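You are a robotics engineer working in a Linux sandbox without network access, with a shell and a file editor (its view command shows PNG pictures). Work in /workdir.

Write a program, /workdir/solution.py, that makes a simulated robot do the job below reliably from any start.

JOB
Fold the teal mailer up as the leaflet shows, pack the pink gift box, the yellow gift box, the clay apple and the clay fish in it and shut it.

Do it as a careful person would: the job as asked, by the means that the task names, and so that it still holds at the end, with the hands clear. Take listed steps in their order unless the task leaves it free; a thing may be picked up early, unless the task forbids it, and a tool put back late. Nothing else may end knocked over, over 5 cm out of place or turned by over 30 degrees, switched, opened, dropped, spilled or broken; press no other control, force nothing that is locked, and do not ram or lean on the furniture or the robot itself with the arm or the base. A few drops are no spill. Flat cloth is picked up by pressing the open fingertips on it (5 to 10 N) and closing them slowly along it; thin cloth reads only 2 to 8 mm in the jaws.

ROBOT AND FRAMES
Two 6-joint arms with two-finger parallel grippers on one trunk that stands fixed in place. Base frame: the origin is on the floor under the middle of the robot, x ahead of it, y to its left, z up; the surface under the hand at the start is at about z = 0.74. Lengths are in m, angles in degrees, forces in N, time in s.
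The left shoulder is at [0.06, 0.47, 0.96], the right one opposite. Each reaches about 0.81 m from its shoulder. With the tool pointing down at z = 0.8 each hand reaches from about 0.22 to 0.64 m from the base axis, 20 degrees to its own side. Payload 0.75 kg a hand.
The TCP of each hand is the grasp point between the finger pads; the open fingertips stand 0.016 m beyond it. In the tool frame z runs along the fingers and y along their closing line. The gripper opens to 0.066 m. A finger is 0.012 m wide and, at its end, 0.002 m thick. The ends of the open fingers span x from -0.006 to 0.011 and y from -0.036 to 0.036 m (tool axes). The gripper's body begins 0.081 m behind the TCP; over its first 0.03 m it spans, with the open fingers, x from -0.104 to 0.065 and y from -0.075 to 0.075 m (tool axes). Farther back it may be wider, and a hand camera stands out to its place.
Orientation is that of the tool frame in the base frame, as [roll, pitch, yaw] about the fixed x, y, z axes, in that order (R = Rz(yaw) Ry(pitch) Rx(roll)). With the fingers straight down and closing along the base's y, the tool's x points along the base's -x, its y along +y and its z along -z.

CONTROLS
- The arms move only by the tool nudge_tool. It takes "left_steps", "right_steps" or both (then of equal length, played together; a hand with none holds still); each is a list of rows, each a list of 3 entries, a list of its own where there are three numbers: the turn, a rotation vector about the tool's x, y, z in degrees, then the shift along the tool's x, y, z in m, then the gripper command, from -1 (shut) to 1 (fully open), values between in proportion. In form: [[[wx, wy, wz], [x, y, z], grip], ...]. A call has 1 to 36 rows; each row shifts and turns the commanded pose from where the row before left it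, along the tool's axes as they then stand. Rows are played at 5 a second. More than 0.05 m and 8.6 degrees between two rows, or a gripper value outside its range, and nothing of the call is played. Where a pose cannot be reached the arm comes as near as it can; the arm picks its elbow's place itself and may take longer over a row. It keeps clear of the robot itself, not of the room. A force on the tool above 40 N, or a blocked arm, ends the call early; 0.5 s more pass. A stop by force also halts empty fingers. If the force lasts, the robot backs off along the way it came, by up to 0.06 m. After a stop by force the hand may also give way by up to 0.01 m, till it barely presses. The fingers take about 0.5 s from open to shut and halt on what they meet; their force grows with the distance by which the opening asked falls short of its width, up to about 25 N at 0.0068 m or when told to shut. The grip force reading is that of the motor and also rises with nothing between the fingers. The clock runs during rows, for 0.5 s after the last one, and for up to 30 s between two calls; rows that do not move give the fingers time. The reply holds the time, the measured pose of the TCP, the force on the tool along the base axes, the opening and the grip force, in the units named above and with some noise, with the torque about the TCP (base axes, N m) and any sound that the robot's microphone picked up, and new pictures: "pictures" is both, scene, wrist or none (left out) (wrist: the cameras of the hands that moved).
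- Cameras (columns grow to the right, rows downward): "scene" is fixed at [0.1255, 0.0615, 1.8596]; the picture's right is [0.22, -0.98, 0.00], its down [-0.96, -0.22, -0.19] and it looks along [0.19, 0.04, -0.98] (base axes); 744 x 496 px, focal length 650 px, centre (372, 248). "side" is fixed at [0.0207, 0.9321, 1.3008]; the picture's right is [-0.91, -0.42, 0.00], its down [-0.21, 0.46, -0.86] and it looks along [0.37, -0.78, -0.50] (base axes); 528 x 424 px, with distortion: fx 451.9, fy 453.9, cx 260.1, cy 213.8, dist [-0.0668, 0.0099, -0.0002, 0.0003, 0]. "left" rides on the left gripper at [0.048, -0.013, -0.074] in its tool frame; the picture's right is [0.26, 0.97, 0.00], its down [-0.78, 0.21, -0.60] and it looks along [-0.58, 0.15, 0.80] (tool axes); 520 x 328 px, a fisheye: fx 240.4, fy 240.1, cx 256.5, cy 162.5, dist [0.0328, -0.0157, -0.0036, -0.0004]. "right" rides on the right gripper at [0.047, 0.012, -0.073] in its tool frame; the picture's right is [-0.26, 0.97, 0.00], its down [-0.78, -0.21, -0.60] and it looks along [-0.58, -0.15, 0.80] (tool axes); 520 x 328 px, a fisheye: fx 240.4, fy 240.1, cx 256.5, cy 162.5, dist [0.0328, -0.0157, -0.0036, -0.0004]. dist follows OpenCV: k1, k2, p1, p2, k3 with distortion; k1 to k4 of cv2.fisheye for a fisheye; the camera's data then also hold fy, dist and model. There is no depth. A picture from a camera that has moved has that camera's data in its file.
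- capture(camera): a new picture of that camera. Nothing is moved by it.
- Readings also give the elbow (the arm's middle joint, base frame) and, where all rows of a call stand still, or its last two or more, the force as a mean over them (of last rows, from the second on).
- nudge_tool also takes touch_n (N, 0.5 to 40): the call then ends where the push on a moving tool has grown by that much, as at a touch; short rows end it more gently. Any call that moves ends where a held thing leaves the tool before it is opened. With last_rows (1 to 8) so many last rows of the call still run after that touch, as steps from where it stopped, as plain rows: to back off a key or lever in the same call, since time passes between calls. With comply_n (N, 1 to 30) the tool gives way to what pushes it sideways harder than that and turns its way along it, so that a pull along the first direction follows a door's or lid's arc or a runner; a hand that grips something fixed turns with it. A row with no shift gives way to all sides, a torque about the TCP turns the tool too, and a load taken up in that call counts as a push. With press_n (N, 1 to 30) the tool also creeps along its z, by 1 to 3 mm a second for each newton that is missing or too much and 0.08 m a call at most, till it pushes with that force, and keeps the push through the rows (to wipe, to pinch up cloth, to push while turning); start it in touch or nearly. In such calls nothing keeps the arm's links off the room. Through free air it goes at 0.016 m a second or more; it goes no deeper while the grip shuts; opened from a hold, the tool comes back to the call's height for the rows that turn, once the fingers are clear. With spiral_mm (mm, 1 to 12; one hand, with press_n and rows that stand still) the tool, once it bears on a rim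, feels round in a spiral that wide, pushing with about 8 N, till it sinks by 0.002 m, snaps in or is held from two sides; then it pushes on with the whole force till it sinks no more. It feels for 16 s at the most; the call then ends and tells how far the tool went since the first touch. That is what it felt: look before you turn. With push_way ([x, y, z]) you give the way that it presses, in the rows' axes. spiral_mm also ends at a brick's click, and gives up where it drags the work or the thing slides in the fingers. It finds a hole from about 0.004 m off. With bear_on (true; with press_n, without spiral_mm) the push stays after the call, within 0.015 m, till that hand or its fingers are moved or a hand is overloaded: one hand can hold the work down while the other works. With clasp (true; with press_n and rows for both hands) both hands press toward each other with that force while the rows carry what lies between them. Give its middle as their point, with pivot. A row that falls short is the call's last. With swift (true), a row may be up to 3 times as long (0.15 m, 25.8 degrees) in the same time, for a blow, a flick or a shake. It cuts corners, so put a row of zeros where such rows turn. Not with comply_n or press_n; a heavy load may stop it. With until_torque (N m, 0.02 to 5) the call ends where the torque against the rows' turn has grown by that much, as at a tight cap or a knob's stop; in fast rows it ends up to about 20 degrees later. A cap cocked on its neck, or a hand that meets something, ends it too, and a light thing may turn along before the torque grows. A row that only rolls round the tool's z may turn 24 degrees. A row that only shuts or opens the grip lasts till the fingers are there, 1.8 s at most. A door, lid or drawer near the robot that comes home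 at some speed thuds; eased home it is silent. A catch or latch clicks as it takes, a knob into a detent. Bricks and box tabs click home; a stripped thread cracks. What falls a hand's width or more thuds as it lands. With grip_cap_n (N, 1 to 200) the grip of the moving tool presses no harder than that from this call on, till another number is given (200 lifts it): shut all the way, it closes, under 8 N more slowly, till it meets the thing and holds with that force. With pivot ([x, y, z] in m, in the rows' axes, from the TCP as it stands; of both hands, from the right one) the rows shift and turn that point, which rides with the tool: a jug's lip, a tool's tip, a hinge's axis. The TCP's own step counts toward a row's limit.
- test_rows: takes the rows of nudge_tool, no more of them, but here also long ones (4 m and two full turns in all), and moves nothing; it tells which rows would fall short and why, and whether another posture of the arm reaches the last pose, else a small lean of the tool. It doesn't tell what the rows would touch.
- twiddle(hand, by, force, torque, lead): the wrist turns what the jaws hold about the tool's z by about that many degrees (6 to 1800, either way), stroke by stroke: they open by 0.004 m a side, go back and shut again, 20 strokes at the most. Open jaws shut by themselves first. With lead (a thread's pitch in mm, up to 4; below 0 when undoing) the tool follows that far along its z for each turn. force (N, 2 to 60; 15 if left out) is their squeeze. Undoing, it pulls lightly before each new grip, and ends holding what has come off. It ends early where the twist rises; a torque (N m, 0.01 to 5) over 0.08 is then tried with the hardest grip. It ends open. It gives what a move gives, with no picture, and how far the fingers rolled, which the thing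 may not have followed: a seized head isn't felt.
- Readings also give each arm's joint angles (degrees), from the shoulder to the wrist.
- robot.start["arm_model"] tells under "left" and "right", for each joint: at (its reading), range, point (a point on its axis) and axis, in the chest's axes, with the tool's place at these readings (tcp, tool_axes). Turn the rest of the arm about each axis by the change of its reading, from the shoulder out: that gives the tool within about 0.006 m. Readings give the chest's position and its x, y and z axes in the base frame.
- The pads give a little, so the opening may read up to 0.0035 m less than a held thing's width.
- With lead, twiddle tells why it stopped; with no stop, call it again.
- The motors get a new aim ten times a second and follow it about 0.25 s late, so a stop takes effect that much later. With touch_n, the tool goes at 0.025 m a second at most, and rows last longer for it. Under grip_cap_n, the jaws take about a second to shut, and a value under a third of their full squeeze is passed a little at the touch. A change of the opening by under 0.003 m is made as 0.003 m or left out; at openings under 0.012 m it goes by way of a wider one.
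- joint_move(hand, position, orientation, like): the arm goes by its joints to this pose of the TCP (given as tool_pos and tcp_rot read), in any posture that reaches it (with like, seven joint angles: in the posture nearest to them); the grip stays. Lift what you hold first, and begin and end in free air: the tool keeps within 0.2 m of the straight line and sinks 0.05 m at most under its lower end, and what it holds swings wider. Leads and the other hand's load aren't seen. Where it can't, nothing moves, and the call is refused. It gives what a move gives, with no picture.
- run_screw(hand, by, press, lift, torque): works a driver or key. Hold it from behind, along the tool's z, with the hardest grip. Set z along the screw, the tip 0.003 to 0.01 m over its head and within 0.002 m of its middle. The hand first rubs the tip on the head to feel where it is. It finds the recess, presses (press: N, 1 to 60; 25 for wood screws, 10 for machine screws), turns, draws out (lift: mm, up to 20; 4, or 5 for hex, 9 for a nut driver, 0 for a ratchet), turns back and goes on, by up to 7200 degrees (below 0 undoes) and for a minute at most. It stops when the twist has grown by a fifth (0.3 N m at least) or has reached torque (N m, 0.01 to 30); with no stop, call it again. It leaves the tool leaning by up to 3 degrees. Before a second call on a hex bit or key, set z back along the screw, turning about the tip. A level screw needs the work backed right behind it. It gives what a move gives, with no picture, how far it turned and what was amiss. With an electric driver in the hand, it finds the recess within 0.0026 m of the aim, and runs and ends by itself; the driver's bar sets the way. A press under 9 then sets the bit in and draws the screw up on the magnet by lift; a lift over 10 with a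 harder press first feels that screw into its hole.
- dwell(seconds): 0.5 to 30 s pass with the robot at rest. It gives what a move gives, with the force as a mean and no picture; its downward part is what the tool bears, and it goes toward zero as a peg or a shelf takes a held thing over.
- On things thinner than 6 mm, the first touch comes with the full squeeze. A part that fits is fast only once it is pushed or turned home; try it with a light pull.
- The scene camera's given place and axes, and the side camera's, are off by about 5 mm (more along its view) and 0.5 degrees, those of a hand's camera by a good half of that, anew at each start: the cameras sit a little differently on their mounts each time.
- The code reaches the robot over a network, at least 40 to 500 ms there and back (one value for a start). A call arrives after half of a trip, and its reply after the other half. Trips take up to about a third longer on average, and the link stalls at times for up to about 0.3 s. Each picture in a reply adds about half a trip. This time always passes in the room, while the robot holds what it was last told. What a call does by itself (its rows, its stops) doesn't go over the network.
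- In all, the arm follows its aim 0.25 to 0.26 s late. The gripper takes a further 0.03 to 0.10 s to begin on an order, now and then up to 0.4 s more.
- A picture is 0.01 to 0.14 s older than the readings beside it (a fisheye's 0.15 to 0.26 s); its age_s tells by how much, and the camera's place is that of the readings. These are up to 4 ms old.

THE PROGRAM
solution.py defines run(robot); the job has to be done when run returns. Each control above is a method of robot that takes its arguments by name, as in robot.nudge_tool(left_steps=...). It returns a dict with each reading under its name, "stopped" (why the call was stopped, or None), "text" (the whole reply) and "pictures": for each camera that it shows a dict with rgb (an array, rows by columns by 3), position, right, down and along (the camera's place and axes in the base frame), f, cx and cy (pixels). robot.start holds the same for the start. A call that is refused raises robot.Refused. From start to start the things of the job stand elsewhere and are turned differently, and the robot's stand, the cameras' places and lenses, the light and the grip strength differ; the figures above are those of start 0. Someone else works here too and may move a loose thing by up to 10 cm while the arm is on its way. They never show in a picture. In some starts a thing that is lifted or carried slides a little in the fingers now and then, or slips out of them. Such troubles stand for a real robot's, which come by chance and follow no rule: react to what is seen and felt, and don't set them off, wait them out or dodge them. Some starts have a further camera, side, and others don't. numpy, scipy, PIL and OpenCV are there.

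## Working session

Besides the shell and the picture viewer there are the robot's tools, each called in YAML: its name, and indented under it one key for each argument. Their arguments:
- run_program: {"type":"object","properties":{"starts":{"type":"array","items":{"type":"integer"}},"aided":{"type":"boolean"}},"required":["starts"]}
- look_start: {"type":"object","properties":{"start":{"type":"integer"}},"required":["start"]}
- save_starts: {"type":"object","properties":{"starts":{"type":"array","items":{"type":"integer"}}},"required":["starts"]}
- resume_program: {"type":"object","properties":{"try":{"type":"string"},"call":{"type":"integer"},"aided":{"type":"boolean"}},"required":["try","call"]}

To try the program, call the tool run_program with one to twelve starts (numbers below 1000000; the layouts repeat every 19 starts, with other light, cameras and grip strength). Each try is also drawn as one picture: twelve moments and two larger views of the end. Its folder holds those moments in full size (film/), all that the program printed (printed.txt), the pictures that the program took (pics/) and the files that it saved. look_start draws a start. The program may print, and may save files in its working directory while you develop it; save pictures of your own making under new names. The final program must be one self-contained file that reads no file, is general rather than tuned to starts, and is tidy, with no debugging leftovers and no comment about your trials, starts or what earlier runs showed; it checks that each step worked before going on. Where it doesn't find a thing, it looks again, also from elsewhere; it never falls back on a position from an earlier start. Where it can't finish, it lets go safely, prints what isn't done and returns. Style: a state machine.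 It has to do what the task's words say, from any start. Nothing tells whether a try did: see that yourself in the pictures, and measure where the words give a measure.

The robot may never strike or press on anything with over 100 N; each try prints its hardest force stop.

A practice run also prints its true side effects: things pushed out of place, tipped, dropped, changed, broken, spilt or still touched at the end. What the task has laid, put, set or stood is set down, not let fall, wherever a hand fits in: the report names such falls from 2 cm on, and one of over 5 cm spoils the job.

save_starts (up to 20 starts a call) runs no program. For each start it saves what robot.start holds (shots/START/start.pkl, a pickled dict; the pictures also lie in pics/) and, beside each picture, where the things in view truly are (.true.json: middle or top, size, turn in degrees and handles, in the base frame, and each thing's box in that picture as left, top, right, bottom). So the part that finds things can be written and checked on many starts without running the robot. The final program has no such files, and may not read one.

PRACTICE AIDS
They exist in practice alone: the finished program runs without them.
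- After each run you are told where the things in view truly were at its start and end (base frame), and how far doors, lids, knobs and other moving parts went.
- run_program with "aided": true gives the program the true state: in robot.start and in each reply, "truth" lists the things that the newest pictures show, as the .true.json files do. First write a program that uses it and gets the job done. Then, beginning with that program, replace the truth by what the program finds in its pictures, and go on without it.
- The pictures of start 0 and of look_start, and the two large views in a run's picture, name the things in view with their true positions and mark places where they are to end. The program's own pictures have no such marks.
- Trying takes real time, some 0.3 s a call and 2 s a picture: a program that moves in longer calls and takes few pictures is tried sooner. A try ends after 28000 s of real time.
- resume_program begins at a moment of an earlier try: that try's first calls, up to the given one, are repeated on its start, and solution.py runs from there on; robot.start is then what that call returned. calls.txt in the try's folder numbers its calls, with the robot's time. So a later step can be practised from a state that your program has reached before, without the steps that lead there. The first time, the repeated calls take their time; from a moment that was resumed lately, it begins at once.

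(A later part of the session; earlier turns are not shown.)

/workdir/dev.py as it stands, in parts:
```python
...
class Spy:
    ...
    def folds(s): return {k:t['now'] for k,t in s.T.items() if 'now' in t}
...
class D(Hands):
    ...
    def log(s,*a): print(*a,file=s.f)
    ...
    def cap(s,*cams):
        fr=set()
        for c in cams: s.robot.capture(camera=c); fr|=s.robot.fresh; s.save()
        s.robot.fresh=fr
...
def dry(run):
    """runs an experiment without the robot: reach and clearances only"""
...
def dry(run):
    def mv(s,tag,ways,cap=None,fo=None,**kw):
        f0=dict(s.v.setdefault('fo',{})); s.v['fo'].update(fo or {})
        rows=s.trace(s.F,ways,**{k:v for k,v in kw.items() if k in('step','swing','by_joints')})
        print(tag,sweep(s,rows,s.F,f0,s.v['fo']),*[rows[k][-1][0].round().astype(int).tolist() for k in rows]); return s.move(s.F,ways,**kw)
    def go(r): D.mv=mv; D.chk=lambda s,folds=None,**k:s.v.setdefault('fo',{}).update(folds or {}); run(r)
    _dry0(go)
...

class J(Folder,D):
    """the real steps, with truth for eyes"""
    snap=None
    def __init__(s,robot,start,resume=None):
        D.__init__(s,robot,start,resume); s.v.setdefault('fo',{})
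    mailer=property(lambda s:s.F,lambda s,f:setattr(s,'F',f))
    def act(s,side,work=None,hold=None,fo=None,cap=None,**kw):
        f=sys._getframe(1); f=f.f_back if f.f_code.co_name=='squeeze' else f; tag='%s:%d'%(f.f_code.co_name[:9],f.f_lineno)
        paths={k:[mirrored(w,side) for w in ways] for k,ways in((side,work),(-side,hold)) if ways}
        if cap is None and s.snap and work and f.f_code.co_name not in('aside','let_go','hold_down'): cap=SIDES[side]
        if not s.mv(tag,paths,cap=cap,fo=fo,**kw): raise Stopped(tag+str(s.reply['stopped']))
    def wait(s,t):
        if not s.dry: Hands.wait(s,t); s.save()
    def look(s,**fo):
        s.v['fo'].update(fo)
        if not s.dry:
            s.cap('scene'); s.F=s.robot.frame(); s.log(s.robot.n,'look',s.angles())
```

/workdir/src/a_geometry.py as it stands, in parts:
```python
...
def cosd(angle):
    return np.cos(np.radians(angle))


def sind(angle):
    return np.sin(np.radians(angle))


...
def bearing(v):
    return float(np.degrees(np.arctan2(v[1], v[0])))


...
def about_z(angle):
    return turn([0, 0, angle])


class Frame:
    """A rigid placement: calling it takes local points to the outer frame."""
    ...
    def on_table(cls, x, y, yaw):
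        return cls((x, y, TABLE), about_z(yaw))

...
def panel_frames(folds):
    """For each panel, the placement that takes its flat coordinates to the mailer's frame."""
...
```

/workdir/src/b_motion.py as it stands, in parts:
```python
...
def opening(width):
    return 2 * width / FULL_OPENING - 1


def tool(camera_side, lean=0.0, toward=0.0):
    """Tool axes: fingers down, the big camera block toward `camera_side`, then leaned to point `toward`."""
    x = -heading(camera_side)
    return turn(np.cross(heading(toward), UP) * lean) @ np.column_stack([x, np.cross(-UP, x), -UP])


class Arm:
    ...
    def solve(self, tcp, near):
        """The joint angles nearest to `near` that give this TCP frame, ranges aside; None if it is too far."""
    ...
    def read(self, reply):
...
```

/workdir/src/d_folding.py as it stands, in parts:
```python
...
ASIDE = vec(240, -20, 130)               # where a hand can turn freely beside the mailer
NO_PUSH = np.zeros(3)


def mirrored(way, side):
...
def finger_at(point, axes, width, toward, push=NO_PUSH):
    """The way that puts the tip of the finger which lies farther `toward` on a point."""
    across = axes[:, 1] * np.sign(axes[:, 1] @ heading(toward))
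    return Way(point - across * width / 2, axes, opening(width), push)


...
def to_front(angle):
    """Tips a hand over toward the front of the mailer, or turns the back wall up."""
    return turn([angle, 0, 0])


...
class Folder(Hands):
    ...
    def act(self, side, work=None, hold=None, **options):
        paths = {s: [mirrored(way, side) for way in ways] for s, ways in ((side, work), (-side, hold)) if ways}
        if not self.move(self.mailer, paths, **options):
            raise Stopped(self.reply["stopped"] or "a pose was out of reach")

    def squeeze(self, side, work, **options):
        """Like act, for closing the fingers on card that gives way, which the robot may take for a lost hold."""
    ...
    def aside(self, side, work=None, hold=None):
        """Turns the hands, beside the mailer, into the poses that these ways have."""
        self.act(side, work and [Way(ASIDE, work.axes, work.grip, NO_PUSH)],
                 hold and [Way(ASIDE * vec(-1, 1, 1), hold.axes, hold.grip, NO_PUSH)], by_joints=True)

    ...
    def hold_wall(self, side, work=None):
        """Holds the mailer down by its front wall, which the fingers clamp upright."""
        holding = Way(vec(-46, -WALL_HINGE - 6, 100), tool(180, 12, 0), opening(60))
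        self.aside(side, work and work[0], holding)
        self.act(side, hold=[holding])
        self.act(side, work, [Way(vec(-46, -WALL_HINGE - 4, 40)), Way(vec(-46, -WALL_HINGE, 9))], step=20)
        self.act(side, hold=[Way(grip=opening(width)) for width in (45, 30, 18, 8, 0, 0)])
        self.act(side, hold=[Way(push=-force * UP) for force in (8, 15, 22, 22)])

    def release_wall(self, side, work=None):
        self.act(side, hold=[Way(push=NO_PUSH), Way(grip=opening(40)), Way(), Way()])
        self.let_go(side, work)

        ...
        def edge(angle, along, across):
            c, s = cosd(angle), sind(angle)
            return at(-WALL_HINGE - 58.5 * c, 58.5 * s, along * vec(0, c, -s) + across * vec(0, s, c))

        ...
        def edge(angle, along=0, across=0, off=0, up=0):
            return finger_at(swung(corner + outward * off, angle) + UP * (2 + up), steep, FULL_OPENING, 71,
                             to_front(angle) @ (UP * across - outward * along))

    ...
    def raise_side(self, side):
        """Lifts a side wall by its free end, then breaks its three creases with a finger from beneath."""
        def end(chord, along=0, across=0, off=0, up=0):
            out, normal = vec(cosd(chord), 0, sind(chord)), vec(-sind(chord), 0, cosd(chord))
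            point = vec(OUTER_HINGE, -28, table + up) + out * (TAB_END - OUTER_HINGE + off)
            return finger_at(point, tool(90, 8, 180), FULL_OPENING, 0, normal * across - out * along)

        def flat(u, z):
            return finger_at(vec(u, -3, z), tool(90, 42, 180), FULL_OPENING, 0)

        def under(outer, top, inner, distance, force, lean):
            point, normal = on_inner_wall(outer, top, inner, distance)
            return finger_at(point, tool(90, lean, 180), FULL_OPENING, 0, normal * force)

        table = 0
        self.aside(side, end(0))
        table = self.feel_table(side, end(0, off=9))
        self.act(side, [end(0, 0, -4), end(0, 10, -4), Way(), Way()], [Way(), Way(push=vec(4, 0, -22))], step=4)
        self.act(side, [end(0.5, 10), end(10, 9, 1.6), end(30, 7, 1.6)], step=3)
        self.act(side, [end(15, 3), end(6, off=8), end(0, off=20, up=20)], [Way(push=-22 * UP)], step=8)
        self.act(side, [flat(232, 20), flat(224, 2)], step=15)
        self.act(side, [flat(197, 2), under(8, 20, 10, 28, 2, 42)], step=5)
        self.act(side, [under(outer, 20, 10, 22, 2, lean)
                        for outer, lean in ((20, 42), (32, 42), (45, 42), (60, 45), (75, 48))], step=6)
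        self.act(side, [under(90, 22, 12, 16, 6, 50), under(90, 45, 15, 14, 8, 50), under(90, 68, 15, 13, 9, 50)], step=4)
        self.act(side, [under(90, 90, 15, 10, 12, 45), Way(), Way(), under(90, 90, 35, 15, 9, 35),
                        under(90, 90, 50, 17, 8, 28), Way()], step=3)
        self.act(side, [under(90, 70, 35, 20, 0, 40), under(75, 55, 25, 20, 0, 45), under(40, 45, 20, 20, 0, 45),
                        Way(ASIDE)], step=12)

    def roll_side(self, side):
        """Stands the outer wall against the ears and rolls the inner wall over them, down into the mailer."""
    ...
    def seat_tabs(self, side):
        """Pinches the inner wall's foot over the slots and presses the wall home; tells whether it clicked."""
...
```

```bash
cd /workdir
python3 - <<'E'
p='/workdir/src/d_folding.py'; s=open(p).read()
a=s.index('        """Lifts a side wall by its free end'); b=s.index('        def flat(u, z):')
s=s[:a]+'        """Lifts the mailer to get a finger under a side wall, then breaks the wall\'s three creases with it."""\n'+s[b:]
a=s.index('        table = 0\n'); b=s.index('        self.act(side, [under(outer, 20, 10, 22, 2, lean)')
s=s[:a]+'''        self.aside(side, flat(0, 0))
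        self.act(side, [flat(250, 40), flat(240, 12)], [Way(push=NO_PUSH), Way(WALL_HOLD + 34 * UP)], step=8)
        self.act(side, [flat(230, 4), flat(194, 4)], step=8)
        self.act(side, hold=[Way(WALL_HOLD)], step=6)
        self.act(side, hold=[Way(push=-force * UP) for force in (8, 15, 22, 22)])
'''+s[b:]
s=s.replace("NO_PUSH = np.zeros(3)\n","NO_PUSH = np.zeros(3)\nWALL_HOLD = vec(-46, -WALL_HINGE, 9)     # where the holding hand clamps the front wall\n")
s=s.replace("Way(vec(-46, -WALL_HINGE - 6, 100)","Way(WALL_HOLD + vec(0, -6, 91)").replace("[Way(vec(-46, -WALL_HINGE - 4, 40)), Way(vec(-46, -WALL_HINGE, 9))]","[Way(WALL_HOLD + vec(0, -4, 31)), Way(WALL_HOLD)]")
s+='''
    def open_lid(self, side, far=-28):
        """Bends the lid back, out of the way."""
        def front(lid, gap=0.0, force=0):
            frame = panel_frames({"back": 88, "lid": lid})["lid"]
            return Way(frame(vec(68, LID_HINGE + 70, BOARD + 6 + gap)), to_front(38) @ tool(270, 25, 180), SHUT,
                       -frame.axes[:, 2] * force)

        self.act(side, [front(15, 15)], step=20)
        self.act(side, [front(lid, force=3) for lid in np.linspace(5, far, 4)], step=8)
        self.wait(3)
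        self.act(side, [front(5, 15), Way(ASIDE)], step=20)
'''
open(p,'w').write(s)
E
cat > solution.py <<'E'
import sys; sys.path.insert(0,'/workdir')
from dev import *
def run(robot):
    d=J(robot,14,('054',174)); d.snap=True; d.F=Frame.on_table(381,-6,-94); self=d
    d.v['fo']={'front':90,'lid':11,'back':88,'left outer':90,'left top':90,'left inner':90,**{f'{a} {b} ear':88 for a in('left','right') for b in('front','back')}}
    d.arms[1].command=Frame(*d.hist[149]['arms'][1]['reading'])
    d.act(-1,hold=[Way()])
    d.open_lid(-1); d.v['fo']['lid']=-5
    d.release_wall(-1); d.look()
    d.hold_wall(1)
    d.raise_side(1); d.v['fo'].update({'right outer':50,'right top':52,'right inner':25})
    d.roll_side(1); d.v['fo'].update({'right outer':90,'right top':90,'right inner':90})
    d.log('clicks',d.seat_tabs(1))
    d.release_wall(1,[Way(ASIDE)]); d.look()
if __name__=='__main__': dry(run)
E
./dr 300| sed -E 's/[LR].fin[+-]1\/F:-[0-9]@[0-9]* ?//g' | grep -E "@|Error|Trouble" | head -12
```

```text
run:7 L.fish/T:6@0 [2] [57, 38, 93, 9, 38, 144]
open_lid:277 L.fish/T:6@0 [6] [53, 21, 111, -64, 9, -80]
open_lid:278 L.fin+1/lw:-12@10 L.fin+1/L:-12@8 L.fin-1/lw:-12@10 L.rail/T:-4@10 L.root+1/T:1@10 L.fish/T:4@6 [11] [46, 28, 99, -22, 10, -126]
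    raise Trouble(f"the {arm.name} hand cannot pass {tip.round()}")
dev.Trouble: the left hand cannot pass [391. 182. 870.]
```

```bash
cd /workdir && cat opt.py
```

```text
"""offline search for hand orientations with room to spare"""
from dev import *
from scipy.optimize import differential_evolution
ST=pickle.load(open('/workdir/shots/14/start.pkl','rb')); ARM={s:Arm(s,ST) for s in SIDES}
G5={k:_g[::1] for k,_g in ((k,__import__('dev')._grid(P,4.)) for k,P in PANELS.items())}
_C={}
def cloud(folds,touch=()):
    key=(tuple(sorted(folds.items())),tuple(touch))
    if key not in _C:
        F=panel_frames(folds); _C[key]=(np.vstack([F[n](G5[n]) for n in PANELS if n not in touch]),np.vstack([F[n](G5[n]) for n in touch]) if touch else None)
    return _C[key]
_E={}
def eqs(w):
    w=round(w)
    if w not in _E:
        H=hulls(w); E=[np.unique(e.round(4),axis=0) for e,_ in H.values()]
        _E[w]=(list(H),np.vstack(E),np.cumsum([0]+[len(e) for e in E[:-1]]),[p for _,p in H.values()])
    return _E[w]
def dist(pose,w,P):
    names,E,idx,_=eqs(w); L=pose.local(P); L=L[(np.abs(L[:,0]+20)<125)&(np.abs(L[:,1])<110)&(L[:,2]<35)]
    if not len(L): return np.full(len(names),35.)
    return np.minimum(np.maximum.reduceat(L@E[:,:3].T+E[:,3],idx,axis=1).min(0),35)
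def other_cloud(pose,w): return pose(np.vstack(eqs(w)[3]))
def score(M,side,tip,R,w,folds,touch=(),other=None,near=None,room=12,froom=4,show=False,ground=False):
    pose=Frame(tip,R); names,_,_,pts=eqs(w); P,T=cloud(folds,touch); fin=A([n.startswith('fin') for n in names])
    out={}; c=0
    def add(tag,d,need):
        nonlocal c
        for n,x,y in zip(names,d,np.broadcast_to(need,len(names))):
            if x<y: c+=(y-x)**2; out[n+'/'+tag]=round(float(x))
    add('card',dist(pose,w,P)-1.5,np.where(fin,froom,room))
    if T is not None: add('touch',(dist(pose,w,T)-1.5)*np.where(fin,3,1),np.where(fin,-1,room))
    if other is not None: add('hand',dist(pose,w,other),room+3)
    W=[M(pose(p)) for p in pts]
    add('table',A([x[:,2].min()-TABLE for x in W]),np.where(fin,-9 if ground else 1,room))
    add('stand',A([np.maximum(x[:,0]-180,x[:,2]-833).min() for x in W]),room+8)
    q=ARM[side].solve(M@pose@Frame(-TIP),vec(0,0,0,0,90,0) if near is None else near)
    if q is None: return (1e4+np.linalg.norm(M(tip-216*R[:,2])-ARM[side].shoulder)*10,None,'far')
    m=np.ptp(ARM[side].range,axis=1)/2-np.abs(q-ARM[side].range.mean(1)); c+=(np.maximum(A([10,8,8,18,12,18])-m,0)**2).sum()+max(0,18-abs(q[4]))**2*.5
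    if near is not None: c+=(np.maximum(np.abs(q-near)-45,0)**2).sum()*.1
    return c,q,out
def search(fn,bounds,seed=0,it=25,pop=10,reg=None):
    """fn(params)->list of score kwargs"""
    def total(x,show=False):
        t=0; q=None
        for k in fn(x):
            c,q,o=score(near=q,**k); t+=c
            if show: print('   ',round(c),None if q is None else q.round().astype(int).tolist(),o)
        return t+(reg(x) if reg else 0)
    r=differential_evolution(total,bounds,seed=seed,maxiter=it,popsize=pop,polish=False,tol=0.02)
    print('best',r.x.round().astype(int).tolist(),round(r.fun,1)); total(r.x,True); return r.x
```

```bash
cd /workdir && python3 - <<'E'
p='/workdir/src/d_folding.py'; s=open(p).read()
a=s.index('    def open_lid(')
s=s[:a]+'''    def open_lid(self, side, far=-28):
        """Bends the lid back, out of the way, with the fingers astride its edge."""
        def front(lid, u=68, gap=0.0, force=0):
            frame = panel_frames({"back": 88, "lid": lid})["lid"]
            axes = tool(90, 50, 180) @ about_z(-90 - 0.6 * lid)
            return finger_at(frame(vec(u, LID_HINGE + 72, BOARD + gap)), axes, FULL_OPENING, 270,
                             -frame.axes[:, 2] * force)

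        self.aside(side, front(5))
        self.act(side, [front(5, 160, 32), front(5, gap=32)], step=20)
        self.act(side, [front(lid, force=3) for lid in np.linspace(5, far, 4)], step=8)
        self.wait(3)
        self.act(side, [front(-5, gap=28), front(-5, 160, 28), Way(ASIDE)], step=20)
'''
open(p,'w').write(s)
s=open('/workdir/solution.py').read()
s=s.replace("d.act(-1,hold=[Way()])","d.act(-1,[Way(ASIDE)],[Way()])")
open('/workdir/solution.py','w').write(s)
E
cat > dr <<'E'
#!/bin/bash
cd /workdir; python3 solution.py 2>&1 | sed -E 's/[LR].fin[+-]1\/(B|F):-[012]@[0-9]* ?//g' | grep -E '@|Error|Trouble|File "/workdir/src/[d-z]' | cut -c1-${1:-170}
E
./dr | head -12
```

```text
run:7 R.fin+1/F:-7@1 L.fish/T:6@0 [7] [44, 6, 121, -20, 39, -127] [57, 38, 93, 9, 38, 144]
aside:95 R.fin+1/F:-7@0 [17] [12, 15, 123, 65, 56, -131]
open_lid:279 R.fin+1/F:-7@0 [12] [32, 33, 90, 63, 49, -106]
open_lid:280 L.fin-1/lw:-10@5 R.fin+1/F:-7@0 [12] [28, 46, 70, 58, 56, -80]
open_lid:282 L.fin-1/lw:-9@2 R.fin+1/F:-7@0 [16] [12, 15, 123, 65, 57, -124]
release_w:123 R.fin+1/F:-7@1 [5] [57, 38, 93, 9, 38, 144]
raise_sid:235 R.d405/T:4@14 [15] [46, 32, 96, 33, 34, 25]
raise_sid:237 R.d405/T:4@0 [23] [15, 6, 134, 67, 47, -33]
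roll_side:249 R.fin-1/ri:-6@8 R.fin+1/ri:-5@14 [15] [54, 26, 108, -20, 24, -108]
roll_side:251 R.fin+1/ri:-9@9 [10] [57, 32, 100, -25, 35, -101]
roll_side:252 R.fin+1/ri:-13@6 R.root+1/ri:-7@10 R.rail/ri:-5@9 R.fish/ri:1@9 R.rail2/ri:4@9 R.body/ri:4@9 R.rail/hand:4@9 R.rail2/hand:4@9 [11] [59, 39, 94, -27, 41, -97
seat_tabs:258 R.rail/hand:4@0 R.rail2/hand:4@0 [5] [59, 39, 94, -28, 41, -97]
```

resume_program:
  try: "054_start14"
  call: 174
  aided: true

```text
start 14: the program ran to its end; ended at 590 s after 68 calls; force stops 0; side effects: none; picture: runs/058_start14/film.png
truly, at the start (base frame, m): teal mailer middle [0.339, 0.064, 0.741], turned -83.0 degrees; pink gift box middle [0.525, -0.199, 0.749], turned 72.0 degrees; teal mailer inside top [0.343, 0.064, 0.743], turned -83.0 degrees; yellow gift box middle [0.371, -0.387, 0.749], turned -4.0 degrees; clay apple middle [0.308, 0.327, 0.749], turned -77.0 degrees; clay fish middle [0.536, 0.374, 0.75], turned 1.0 degrees; teal mailer left back ear middle [0.413, 0.189, 0.741], turned to 0.0 degrees (shut 90.0, open 0.0); teal mailer left inner wall middle [0.318, 0.251, 0.741], turned to 0.0 degrees (shut 90.0, open 0.0); teal mailer left wall top middle [0.321, 0.219, 0.741], turned to 0.0 degrees (shut 90.0, open 0.0); teal mailer left outer wall middle [0.325, 0.186, 0.741], turned to -0.0 degrees (shut 90.0, open 0.0); teal mailer left lid wing middle [0.503, 0.187, 0.741], turned to 0.0 degrees (shut 90.0, open 0.0); teal mailer right front ear middle [0.266, -0.062, 0.741], turned to -0.0 degrees (shut 90.0, open 0.0); teal mailer right outer wall middle [0.353, -0.059, 0.741], turned to -0.0 degrees (shut 90.0, open 0.0); teal mailer right wall top middle [0.357, -0.091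, 0.741], turned to 0.0 degrees (shut 90.0, open 0.0); teal mailer back wall middle [0.427, 0.074, 0.741], turned to -0.0 degrees (shut 90.0, open 0.0); teal mailer right inner wall middle [0.36, -0.123, 0.741], turned to 0.0 degrees (shut 90.0, open 0.0)
truly, at the end (base frame, m): teal mailer middle [0.381, -0.005, 0.741], turned -94.0 degrees; pink gift box middle [0.525, -0.199, 0.749], turned 72.0 degrees; teal mailer inside top [0.385, -0.005, 0.743], turned -94.0 degrees; yellow gift box middle [0.371, -0.387, 0.749], turned -4.0 degrees; clay apple middle [0.308, 0.327, 0.749], turned -77.0 degrees; clay fish middle [0.536, 0.374, 0.75], turned 1.0 degrees; teal mailer right lid wing middle [0.44, -0.113, 0.859], turned to 4.6 degrees (shut 90.0, open 0.0); teal mailer left lid wing middle [0.456, 0.093, 0.858], turned to 1.1 degrees (shut 90.0, open 0.0); teal mailer right wall top middle [0.374, -0.095, 0.8], turned to 93.6 degrees (shut 90.0, open 0.0); teal mailer left wall top middle [0.387, 0.085, 0.801], turned to 90.0 degrees (shut 90.0, open 0.0); teal mailer right outer wall middle [0.374, -0.098, 0.771], turned to 89.5 degrees (shut 90.0, open 0.0); teal mailer right front ear middle [0.341, -0.092, 0.77], turned to 89.5 degrees (shut 90.0, open 0.0); teal mailer left outer wall middle [0.388, 0.088, 0.771], turned to 89.5 degrees (shut 90.0, open 0.0); teal mailer right inner wall middle [0.374, -0.091, 0.771], turned to 85.7 degrees (shut 90.0, open 0.0); teal mailer left front ear middle [0.355, 0.087, 0.77], turned to 89.5 degrees (shut 90.0, open 0.0); teal mailer left inner wall middle [0.387, 0.081, 0.772], turned to 89.3 degrees (shut 90.0, open 0.0)
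truly, parts that move: teal mailer left back ear turns from 90 (shut) to 0 (open) degrees: 0 at the start, 0 to 89.5 on the way, 89.5 at the end; teal mailer left inner wall turns from 90 (shut) to 0 (open) degrees: 0 at the start, 0 to 89.3 on the way, 89.3 at the end; teal mailer left wall top turns from 90 (shut) to 0 (open) degrees: 0 at the start, 0 to 90 on the way, 90 at the end; teal mailer left outer wall turns from 90 (shut) to 0 (open) degrees: -0 at the start, -0 to 89.5 on the way, 89.5 at the end; teal mailer left lid wing turns from 90 (shut) to 0 (open) degrees: 0 at the start, 0 to 1.4 on the way, 1.1 at the end; teal mailer right front ear turns from 90 (shut) to 0 (open) degrees: -0 at the start, -0 to 89.6 on the way, 89.5 at the end; teal mailer right outer wall turns from 90 (shut) to 0 (open) degrees: -0 at the start, -0 to 90 on the way, 89.5 at the end; teal mailer right wall top turns from 90 (shut) to 0 (open) degrees: 0 at the start, 0 to 99 on the way, 93.6 at the end
```

```bash
cd /workdir && ./lg "" 220 | sed -E 's/ (lbe|lfe|li|lo|lt)=[0-9]+//g'
```

```text
/workdir/runs/058_start14
175 run:7 L[-238,-18,133] e[2,2,3] F[2,3,0] w0 R[41,-62,10] e[2,2,1] F[4,-1,23] w2 | M[381,-5,742] y-94 t0 K=88 F=90 L=11 rbe=89 rfe=85 rw=5  
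177 aside:95 L[-238,-20,131] e[2,0,1] F[0,1,-3] w66  
178 open_lid:279 L[-67,56,132] e[0,-1,0] F[-1,-3,-2] w66 | M[381,-5,742] y-94 t0 F=90 lw=1 L=11 rbe=89 rfe=85  
180 open_lid:280 L[-77,128,115] e[-3,1,-1] F[-1,-1,1] w66 | M[381,-5,741] y-94 t0 K=84 F=90 lw=1 L=-23 rbe=89 rfe=85  
183 open_lid:282 L[-238,-18,133] e[2,2,3] F[0,2,-1] w66 | M[381,-5,742] y-94 t0 K=88 F=90 L=-9 rbe=89 rfe=85  
185 release_w:123 R[39,-64,10] e[0,0,1] F[3,-1,0] w40  
186 let_go:111 R[236,-20,133] e[-4,0,3] F[-1,2,-1] w40  
187 look M[381, -5, 741] y-94 t0 lw=1 L=-9 rbe=89 rfe=85 rw=5
189 aside:95 L[-239,-20,132] e[1,0,2] F[1,-1,-1] w60  
190 hold_wall:117 L[-46,-65,99] e[0,0,-1] F[3,1,0] w60  
191 hold_wall:118 L[-45,-60,10] e[1,-1,1] F[0,-2,-1] w60  
192 hold_wall:119 L[-45,-59,10] e[1,0,1] F[3,3,0] w2  
193 hold_wall:120 L[-46,-58,10] e[0,1,1] F[3,3,21] w2  
194 aside:95 R[238,-18,134] e[-2,2,4] F[-1,3,0] w66  
195 raise_sid:228 R[214,-4,35] e[-2,-1,1] F[2,-3,-1] w66 L[-47,-60,41] e[-1,-1,-2] F[4,3,-2] w2 | M[380,-4,772] y-94 t1 K=88 F=90  
197 raise_sid:229 R[168,-4,27] e[-2,-1,1] F[1,0,-3] w66 | M[380,-4,772] y-94 t1 F=90 rbe=89 rfe=85  
199 raise_sid:230 L[-45,-59,10] e[1,0,1] F[-2,-2,0] w2  
200 raise_sid:231 L[-46,-58,10] e[0,1,1] F[-3,-2,22] w2  
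201 raise_sid:232 R[81,-5,111] e[-1,-2,0] F[1,1,-1] w66 | M[381,-4,742] y-94 t0 F=90 rbe=89 ri=4 ro=83 rt=5 rw=5  
203 raise_sid:234 R[55,-3,86] e[2,0,-6] F[-2,4,0] w65 | M[381,-4,741] y-94 t0 F=90 rbe=90 rfe=90 ri=8 ro=90 rt=92  
205 raise_sid:235 R[47,-1,67] e[3,2,2] F[0,-2,8] w65 | M[381,-4,741] y-94 t0 F=90 rbe=90 rfe=89 ri=33 ro=88 rt=99  
207 raise_sid:237 R[237,-19,133] e[-3,1,3] F[-2,4,-1] w66 | M[381,-5,742] y-94 t0 K=88 F=90 rfe=86 ri=14 rt=56  
209 aside:95 R[238,-21,133] e[-2,-1,3] F[1,-1,-2] w45  
210 roll_side:248 R[160,-3,52] e[0,-2,-1] F[2,-2,-1] w45 | M[381,-5,742] y-94 t0 F=90 rbe=90 rfe=86 ri=14 ro=45 rt=56  
212 roll_side:249 R[90,-1,59] e[3,0,-3] F[0,-1,0] w42 | M[381,-5,742] y-94 t0 F=90 rbe=90 rfe=90 ri=17 ro=90 rt=77 rw=5  
214 roll_side:251 R[88,0,38] e[3,2,-1] F[2,-2,2] w28 | M[381,-5,741] y-94 t0 F=90 rbe=89 rfe=90 ri=49 ro=89 rt=98  
216 roll_side:252 R[79,0,13] e[-1,3,3] F[0,1,0] w35 | M[381,-5,741] y-94 t0 F=90 rbe=90 rfe=90 ri=53 ro=90 rt=99  
218 seat_tabs:258 R[83,2,12] e[0,5,2] F[0,2,1] w27 | M[382,-4,741] y-93 t0 F=90 rbe=90 rfe=90 ri=61 ro=89 rt=98  
220 seat_tabs:258 R[85,1,13] e[0,4,2] F[2,1,1] w22 | M[382,-4,742] y-94 t0 F=90 rbe=90 rfe=90 ri=80 ro=89 rt=86  
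222 seat_tabs:258 R[92,1,14] e[2,4,2] F[2,1,1] w8 | M[382,-4,742] y-94 t0 F=90 rbe=90 rfe=90 ri=109 ro=90 rt=72  
224 seat_tabs:259 R[92,1,13] e[2,4,1] F[4,0,-1] w8 | M[381,-4,742] y-94 t0 F=90 rbe=90 rfe=90 ri=108 ro=90 rt=72  
226 seat_tabs:261 R[92,-2,3] e[1,1,-6] F[-4,4,9] w9 | M[381,-5,741] y-94 t0 F=90 rbe=90 rfe=90 ri=99 ro=90 rt=82 ['heard: click, click'] 
228 seat_tabs:262 R[93,-3,9] e[1,0,-1] F[-2,2,-2] w30 | M[381,-5,742] y-94 t0 F=90 rbe=90 rfe=90 ri=98 ro=90 rt=82  
230 seat_tabs:263 R[92,-4,76] e[0,-1,-2] F[-3,1,-2] w30 | M[381,-5,742] y-94 t0 F=90 rbe=90 rfe=90 ri=98 ro=90 rt=82 rw=5  
232 seat_tabs:264 R[91,-3,74] e[2,0,-2] F[2,0,-2] w0 | M[381,-5,742] y-94 t0 F=90 rbe=90 rfe=90 ri=98 ro=90 rt=82 rw=5  
234 seat_tabs:265 R[90,-3,64] e[1,0,0] F[5,-2,0] w0 | M[381,-5,741] y-94 t0 F=90 rbe=90 rfe=90 ri=97 ro=90 rt=82 rw=5  
236 seat_tabs:266 R[90,-4,62] e[0,-1,-2] F[-3,2,20] w0 | M[381,-5,741] y-94 t0 F=90 rbe=90 rfe=90 ri=86 ro=90 rt=94 rw=5  
238 seat_tabs:267 R[93,-5,85] e[1,-2,0] F[2,-1,-2] w0 | M[381,-5,742] y-94 t0 F=90 rbe=90 rfe=90 ri=86 ro=90 rt=94 rw=5  
clicks 2
240 release_w:123 L[-46,-59,10] e[0,0,1] F[-4,-5,-1] w40  
241 let_go:111 R[239,-21,134] e[-1,-1,4] F[0,0,0] w0 L[-237,-19,132] e[3,1,2] F[0,2,0] w40  
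242 look M[381, -5, 741] y-94 t0 lw=1 rbe=90 rfe=90 ri=86 ro=90 rt=94 rw=5
```

```bash
cd /workdir
cat > src/e_closing.py <<'E'


# ---------------------------------------------------------------- shutting

LEVEL = tool(180, 90, 180)               # fingers level, pointing in from the right and closing along v
BACK_SET = 88.0                          # where the latched side walls hold the back wall
LID_LENGTH = TUCK_HINGE - LID_HINGE


def on_lid(lid, u, height, ahead):
    """A point `height` from the lid's hinge and `ahead` of its middle plane, toward the inside."""
    return panel_frames({"back": BACK_SET, "lid": lid})["lid"](vec(u, LID_HINGE + height, BOARD / 2 + ahead))


def along_lid(lid):
    return to_front(BACK_SET + lid - 90) @ LEVEL


class Closer(Folder):
    """The moves that fold the lid's flaps and shut it."""

    def bend_tuck(self, side):
        """Pinches the tuck flap from the side and turns it about its crease."""
        lid = self.folds["lid"]

        def flap(tuck, u, width):
            tip = on_lid(lid, u, LID_LENGTH + 30 * cosd(tuck), 30 * sind(tuck))
            return Way(tip, along_lid(lid + tuck), opening(width), NO_PUSH)

        tuck = self.folds["tuck"]
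        self.aside(side, flap(tuck, 0, 60))
        self.act(side, [flap(tuck, 150, 60), flap(tuck, 42, 60)])
        self.squeeze(side, [flap(tuck, 42, width) for width in (45, 30, 15, 0, 0, 0)])
        self.squeeze(side, [flap(angle, 42, 0) for angle in np.linspace(tuck, 108, 9)[1:]])
        self.wait(4)
        self.squeeze(side, [flap(angle, 42, 0) for angle in (90, 75, 62)])
        self.act(side, [flap(62, 42, 24), Way(), Way()])
        self.act(side, [flap(62, 150, 24), Way(ASIDE)])

    def flatten_wing(self, side):
        """Pushes one wing round with a finger, and pinches it flat against the lid."""
        lid = self.folds["lid"]

        def wing(angle, gap=2.5):
            ahead = 36 * sind(angle) - gap * cosd(angle)
            width = 44 if angle <= 90 else ahead + 5
            tip = on_lid(lid, WING_HINGE + 36 * cosd(angle) + gap * sind(angle), 47, ahead - width / 2)
            return Way(tip, along_lid(lid), opening(width), NO_PUSH)

        start = wing(0, 22)
        self.aside(side, start)
        self.act(side, [start._replace(tip=start.tip + vec(50, 0, 0)), start])
        self.act(side, [wing(angle) for angle in (0, 20, 40, 60, 75, 90)], step=8)
        self.squeeze(side, [wing(angle) for angle in (105, 120, 135)], step=5)
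        self.squeeze(side, [wing(150)] + [Way(on_lid(lid, 48, 47, 2), grip=SHUT)] + [Way()] * 3, step=5)
        self.wait(10)

    def free_wing(self, side, lid):
        """Slides the fingers off a flattened wing."""
        self.act(side, [Way(on_lid(lid, 48, 47, 5), along_lid(lid), opening(22), NO_PUSH), Way(), Way()])
        self.act(side, [Way(on_lid(lid, 70, 49, 8), grip=opening(34)), Way(on_lid(lid, 100, 52, 8))], step=8)
        self.act(side, [Way(on_lid(lid, 150, 52, 8)), Way(ASIDE)])

    def tip_lid(self, side, far=48):
        """Swings the lid forward while it is pinched, bearing down on the mailer through it."""
        self.squeeze(side, [Way(on_lid(lid, 48, 47, 2), along_lid(lid), push=-7 * UP)
                            for lid in np.linspace(self.folds["lid"], far, 7)], step=6, swing=5)
        self.wait(5)
        self.squeeze(side, [Way(on_lid(lid, 48, 47, 2), along_lid(lid), push=-3 * UP) for lid in (40, 30)], step=6)

    def tuck_in(self, side):
        """Forks the lid's front edge, one fingertip on the lid and one on the tuck flap, and leads the flap in."""
        def fork(lid, tuck, reach=35, lift=0.0, force=0):
            tilt = BACK_SET + lid - 90
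            down_lid, down_tuck = vec(0, sind(tilt), -cosd(tilt)), vec(0, -sind(tilt + tuck), cosd(tilt + tuck))
            front = on_lid(lid, 12, LID_LENGTH, 0) + down_tuck * reach + to_front(-90) @ down_tuck * 2
            back = on_lid(lid, 12, LID_LENGTH, -2)
            if tilt > (180 - tuck) / 2:
                back = back + down_lid * reach
            else:
                back = back + down_lid * max(0, (back - front)[2]) / cosd(tilt)
                back = vec(12, back[1] + 2, front[2])
            across = back - front
            axes = to_front(bearing(across[1:])) @ tool(180, 18, 180)
            return Way((front + back) / 2 + lift * UP, axes, opening(np.linalg.norm(across)), -force * UP)

        def press(lid, reach, lean, force):
            return finger_at(on_lid(lid, 12, LID_LENGTH - reach, -2), to_front(lean) @ tool(180, 18, 180),
                             FULL_OPENING, 90, -force * UP)

        lid, tuck = self.folds["lid"], self.folds["tuck"]
        self.aside(side, fork(lid, tuck))
        self.act(side, [Way(ASIDE + 80 * UP), fork(lid, tuck, lift=30), fork(lid, tuck, lift=8)])
        self.act(side, [fork(angle, tuck + 6, force=2) for angle in np.linspace(lid, 56, 5)], step=5)
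        self.squeeze(side, [fork(56, angle, force=2) for angle in np.linspace(tuck + 6, 112, 5)], step=4, swing=4)
        self.squeeze(side, [fork(angle, 112, force=3) for angle in (60, 64)] + [fork(69, 108, force=3)], step=3)
        self.act(side, [press(70, 35, 20, 3), Way()], step=4)
        self.act(side, [press(80, 35, 10, 4), press(92, 33, 0, 5)], step=4)
        self.act(side, [press(92, 33, 0, 12), Way(), Way()])
        self.wait(10)
        self.act(side, [Way(push=NO_PUSH), Way(vec(12, -55, 110)), Way(ASIDE)])
E
python3 - <<'E'
p='/workdir/dev.py'; s=open(p).read()
s=s.replace("class J(Folder,D):","class J(Closer,D):")
s=s.replace("    def look(s,**fo):","    folds=property(lambda s:{'tuck':0,**s.v['fo']})\n    def look(s,**fo):")
s=s.replace("s.cap('scene'); s.F=s.robot.frame(); s.log","s.cap('scene'); s.F=s.robot.frame(); s.v['fo'].update({k:v for k,v in s.robot.folds().items() if k in s.robot.fresh}); s.log")
open(p,'w').write(s)
E
cat > solution.py <<'E'
import sys; sys.path.insert(0,'/workdir')
from dev import *
def run(robot):
    d=J(robot,14,('058',242)); d.snap=True; self=d; fo=d.v['fo']
    fo.update(lid=-9,tuck=0)
    d.hold_wall(1)
    d.bend_tuck(1); fo['tuck']=62
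    d.flatten_wing(1); fo['right wing']=170
    d.free_wing(1,fo['lid']); d.release_wall(1); d.look(**{'right wing':100})
    d.hold_wall(-1)
    d.flatten_wing(-1); fo['left wing']=170
    d.release_wall(-1)
    d.tip_lid(-1); fo['lid']=30
    d.free_wing(-1,30); d.look(**{'left wing':100,'lid':25})
    if d.dry: d.tuck_in(1)
if __name__=='__main__': dry(run)
E
./dr 220
```

```text
aside:95 R.fin+1/stand:2@18 [32] [2, 36, 135, 96, 89, -160]
bend_tuck:32 R.fish/rw:-7@10 [11] [27, 38, 98, 113, 69, -129]
bend_tuck:33 R.fish/rw:-8@1 R.fin+1/T:-2@4 R.fin-1/T:-2@5 [7] [27, 38, 98, 113, 69, -129]
  File "/workdir/src/e_closing.py", line 34, in bend_tuck
  File "/workdir/src/d_folding.py", line 76, in squeeze
    raise Trouble(f"the {arm.name} hand cannot reach {end.origin.round()}")
dev.Trouble: the right hand cannot reach [440. -51. 935.]
```

```bash
cd /workdir && python3 - <<'E'
from opt import *
print(ARM[1].range)
M=Frame.on_table(381,-5,-94)
for nm,R0 in(('camup',tool(180,90,180)),('camdown',tool(0,90,180)),('down75',tool(0,75,180)),('up75',tool(180,75,180))):
  for t in(0,50,108):
    tip=on_lid(-9,44,LID_LENGTH+30*cosd(t),30*sind(t)); R=to_front(-11+t)@R0
    q=ARM[1].solve(M@Frame(tip,R)@Frame(-TIP),vec(0,0,0,90,90,0)); print(nm,t,q.round())
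  for l in(-9,48):
    q=ARM[1].solve(M@Frame(on_lid(l,48,47,2),to_front(l-2)@R0)@Frame(-TIP),vec(0,0,0,90,90,0)); print(nm,'wing',l,q.round())
  q=ARM[1].solve(M@Frame(on_lid(-9,168,47,-44),to_front(-11)@R0)@Frame(-TIP),vec(0,0,0,90,90,0)); print(nm,'wing0',q.round())
E
```

```text
[[-175.  175.]
 [-104.   70.]
 [   2.  178.]
 [-175.  175.]
 [-105.  126.]
 [-175.  175.]]
camup 0 [  27.   38.   98.  113.   69. -129.]
camup 50 [ 29.  36. 104. 116.  70. 176.]
camup 108 [ 30.  39. 106. 119.  71. 113.]
camup wing -9 [  28.   50.  100.  118.   74. -142.]
camup wing 48 [ 31.  49. 108. 123.  77. 153.]
camup wing0 [  10.   51.  101.  103.   83. -141.]
camdown 0 [ 27.  38.  98. 114.  69.  50.]
camdown 50 [ 29.  37. 103. 116.  70.  -4.]
camdown 108 [ 29.  39. 105. 118.  71. -66.]
camdown wing -9 [ 28.  50. 100. 118.  75.  37.]
camdown wing 48 [ 31.  50. 107. 123.  77. -27.]
camdown wing0 [ 10.  51. 100. 103.  83.  38.]
down75 0 [27. 33. 95. 95. 59. 66.]
down75 50 [ 32.  27. 110. 119.  51.  -3.]
down75 108 [ 35.  36. 115. 141.  69. -79.]
down75 wing -9 [ 28.  43.  99. 104.  61.  49.]
down75 wing 48 [ 36.  41. 116. 135.  63. -31.]
down75 wing0 [ 11.  44. 101.  91.  71.  48.]
up75 0 [  27.   33.   94.   95.   59. -113.]
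up75 50 [ 33.  27. 110. 119.  51. 177.]
up75 108 [ 36.  36. 116. 142.  69. 100.]
up75 wing -9 [  28.   43.   99.  104.   61. -130.]
up75 wing 48 [ 36.  40. 117. 136.  63. 149.]
up75 wing0 [  11.   43.  101.   91.   71. -131.]
```

```bash
cd /workdir && sed -i 's/^LEVEL = tool(180, 90, 180)               # fingers level,/LEVEL = tool(0, 74, 180)                 # fingers nearly level,/' src/e_closing.py && sed -i 's/return Way(tip, along_lid(lid + tuck), opening(width), NO_PUSH)/return Way(tip, to_front(BACK_SET + lid + tuck - 90) @ tool(0, 90, 180), opening(width), NO_PUSH)/' src/e_closing.py && ./dr 220
```

```text
aside:95 R.fin+1/stand:3@22 [44] [2, 37, 135, 96, 89, 19]
bend_tuck:33 R.fin+1/T:-2@5 R.fin-1/T:-2@4 [7] [27, 38, 98, 114, 69, 50]
bend_tuck:34 R.fin+1/T:-8@2 R.fin-1/rw:-3@16 R.fin-1/T:-2@0 R.root-1/rw:0@16 R.rail/rw:5@16 [17] [30, 39, 105, 118, 71, -66]
bend_tuck:36 R.fin-1/rw:-3@0 R.root-1/rw:0@0 R.rail/rw:5@0 [9] [29, 37, 104, 117, 70, -17]
bend_tuck:37 R.fin+1/T:-2@1 R.rail/rw:6@0 [4] [29, 37, 104, 117, 70, -17]
bend_tuck:38 R.fin+1/T:-2@0 R.rail/rw:6@0 [10] [2, 37, 135, 96, 89, -43]
flatten_w:53 R.fin-1/rw:-4@3 [14] [25, 39, 107, 102, 63, 46]
flatten_w:54 R.root+1/rw:5@4 R.fish/rw:6@6 [7] [28, 41, 103, 104, 61, 48]
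flatten_w:55 R.fin+1/L:-4@6 R.root+1/rw:-2@6 R.root-1/rw:3@4 R.rail/rw:3@7 R.fish/rw:4@3 [8] [28, 43, 99, 103, 60, 50]
free_wing:60 R.fin-1/rw:-4@0 R.fin+1/L:-4@0 [4] [28, 42, 100, 104, 60, 50]
hold_wall:118 R.rail/rw:6@6 R.rail2/rw:7@6 [7] [56, 38, 94, 10, 38, 143]
hold_wall:119 R.rail/rw:6@4 R.rail2/rw:7@1 [7] [56, 38, 94, 10, 38, 143]
hold_wall:120 R.rail/rw:6@0 R.rail2/rw:7@0 [5] [56, 38, 94, 10, 38, 143]
aside:95 R.rail/rw:6@0 R.rail2/rw:7@0 [24] [5, 30, 122, 80, 77, 41]
flatten_w:52 R.rail/rw:6@0 R.rail2/rw:7@0 [9] [19, 52, 81, 86, 71, 61]
flatten_w:53 L.fin+1/lw:-4@3 R.rail/rw:6@0 R.rail2/rw:7@0 [14] [25, 44, 95, 93, 67, 54]
flatten_w:54 L.root-1/lw:5@4 R.rail/rw:6@0 L.fish/lw:6@6 R.rail2/rw:7@0 [7] [28, 46, 91, 94, 65, 56]
flatten_w:55 L.fin-1/lw:-4@5 L.root-1/lw:-2@5 L.root+1/lw:3@4 L.rail/lw:3@4 L.fish/lw:4@3 R.rail/rw:6@0 R.rail2/rw:7@0 [8] [28, 48, 87, 94, 64, 58]
release_w:123 L.fin+1/lw:-4@0 L.fin-1/lw:-4@0 R.rail/rw:6@0 R.rail2/rw:7@0 [5] [56, 38, 94, 10, 38, 143]
let_go:111 L.fin+1/lw:-4@0 L.fin-1/lw:-4@0 R.rail/rw:5@1 R.rail2/rw:6@1 [12] [33, 5, 120, 13, 48, 119]
tip_lid:66 L.fin-1/lw:-9@2 L.fin-1/L:-5@3 L.fin+1/lw:-4@1 [14] [34, 43, 109, 124, 62, -24]
free_wing:60 L.fin+1/lw:-4@0 L.fin-1/L:-4@0 [4] [32, 42, 105, 114, 59, 2]
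tuck_in:94 R.fin-1/T:-13@19 R.fin+1/T:-5@7 R.fin-1/L:-3@5 [20] [54, 32, 83, 12, 51, -38]
tuck_in:95 R.fin-1/T:-13@5 R.fish/T:1@9 R.root-1/T:1@9 [10] [61, 29, 93, -17, 34, -17]
tuck_in:96 R.fin-1/T:-13@1 R.root-1/T:-9@7 R.fish/T:-1@2 R.rail/T:5@9 [10] [66, 30, 99, -46, 30, 11]
tuck_in:97 R.root-1/T:-11@2 R.fin-1/T:-4@2 R.rail/T:3@4 [6] [63, 30, 96, -20, 31, -11]
tuck_in:98 R.root-1/T:-10@2 R.body/T:-9@6 R.rail/T:-6@5 R.rail2/T:-4@6 R.fin-1/T:-3@0 R.fish/T:6@5 [7] [56, 35, 88, 13, 42, -38]
tuck_in:99 R.body/T:-9@1 R.rail/T:-6@0 R.rail2/T:-4@3 R.root-1/T:4@1 [4] [56, 35, 88, 13, 42, -38]
tuck_in:101 R.fin-1/T:-11@3 R.root-1/T:-10@2 R.body/T:-9@1 R.rail/T:-6@1 R.rail2/T:-4@0 R.fish/T:1@2 [12] [30, 4, 122, 21, 45, -70]
```

resume_program:
  try: "058_start14"
  call: 242
  aided: true

```text
start 14: the program ran to its end; ended at 754 s after 68 calls; force stops 0; side effects: none; picture: runs/059_start14/film.png
truly, at the start (base frame, m): teal mailer middle [0.339, 0.064, 0.741], turned -83.0 degrees; pink gift box middle [0.525, -0.199, 0.749], turned 72.0 degrees; teal mailer inside top [0.343, 0.064, 0.743], turned -83.0 degrees; yellow gift box middle [0.371, -0.387, 0.749], turned -4.0 degrees; clay apple middle [0.308, 0.327, 0.749], turned -77.0 degrees; clay fish middle [0.536, 0.374, 0.75], turned 1.0 degrees; teal mailer left back ear middle [0.413, 0.189, 0.741], turned to 0.0 degrees (shut 90.0, open 0.0); teal mailer left inner wall middle [0.318, 0.251, 0.741], turned to 0.0 degrees (shut 90.0, open 0.0); teal mailer left wall top middle [0.321, 0.219, 0.741], turned to 0.0 degrees (shut 90.0, open 0.0); teal mailer left outer wall middle [0.325, 0.186, 0.741], turned to -0.0 degrees (shut 90.0, open 0.0); teal mailer left lid wing middle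 [0.503, 0.187, 0.741], turned to 0.0 degrees (shut 90.0, open 0.0); teal mailer right front ear middle [0.266, -0.062, 0.741], turned to -0.0 degrees (shut 90.0, open 0.0); teal mailer right outer wall middle [0.353, -0.059, 0.741], turned to -0.0 degrees (shut 90.0, open 0.0); teal mailer right wall top middle [0.357, -0.091, 0.741], turned to 0.0 degrees (shut 90.0, open 0.0); teal mailer back wall middle [0.427, 0.074, 0.741], turned to -0.0 degrees (shut 90.0, open 0.0); teal mailer right inner wall middle [0.36, -0.123, 0.741], turned to 0.0 degrees (shut 90.0, open 0.0)
truly, at the end (base frame, m): teal mailer middle [0.344, -0.017, 0.741], turned -75.0 degrees; pink gift box middle [0.525, -0.199, 0.749], turned 72.0 degrees; teal mailer inside top [0.348, -0.016, 0.743], turned -75.0 degrees; yellow gift box middle [0.371, -0.387, 0.749], turned -4.0 degrees; clay apple middle [0.308, 0.327, 0.749], turned -77.0 degrees; clay fish middle [0.536, 0.374, 0.75], turned 1.0 degrees; teal mailer left lid wing middle [0.367, 0.097, 0.859], turned to 10.1 degrees (shut 90.0, open 0.0); teal mailer right lid wing middle [0.421, -0.103, 0.859], turned to 10.9 degrees (shut 90.0, open 0.0); teal mailer right wall top middle [0.368, -0.104, 0.8], turned to 93.6 degrees (shut 90.0, open 0.0); teal mailer right front ear middle [0.337, -0.112, 0.769], turned to 89.5 degrees (shut 90.0, open 0.0); teal mailer right outer wall middle [0.369, -0.107, 0.771], turned to 89.6 degrees (shut 90.0, open 0.0); teal mailer right inner wall middle [0.367, -0.1, 0.771], turned to 85.7 degrees (shut 90.0, open 0.0); teal mailer right back ear middle [0.399, -0.095, 0.769], turned to 89.5 degrees (shut 90.0, open 0.0); teal mailer left wall top middle [0.321, 0.07, 0.801], turned to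 90.1 degrees (shut 90.0, open 0.0); teal mailer left outer wall middle [0.32, 0.074, 0.771], turned to 89.5 degrees (shut 90.0, open 0.0); teal mailer tuck flap middle [0.374, -0.009, 0.929], turned to 54.1 degrees (shut 90.0, open 0.0)
truly, parts that move: teal mailer left back ear turns from 90 (shut) to 0 (open) degrees: 0 at the start, 0 to 89.5 on the way, 89.5 at the end; teal mailer left inner wall turns from 90 (shut) to 0 (open) degrees: 0 at the start, 0 to 89.4 on the way, 89.2 at the end; teal mailer left wall top turns from 90 (shut) to 0 (open) degrees: 0 at the start, 0 to 90.1 on the way, 90.1 at the end; teal mailer left outer wall turns from 90 (shut) to 0 (open) degrees: -0 at the start, -0 to 89.5 on the way, 89.5 at the end; teal mailer left lid wing turns from 90 (shut) to 0 (open) degrees: 0 at the start, 0 to 24 on the way, 10.1 at the end; teal mailer right front ear turns from 90 (shut) to 0 (open) degrees: -0 at the start, -0 to 89.6 on the way, 89.5 at the end; teal mailer right outer wall turns from 90 (shut) to 0 (open) degrees: -0 at the start, -0 to 90 on the way, 89.6 at the end; teal mailer right wall top turns from 90 (shut) to 0 (open) degrees: 0 at the start, 0 to 99 on the way, 93.6 at the end
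```

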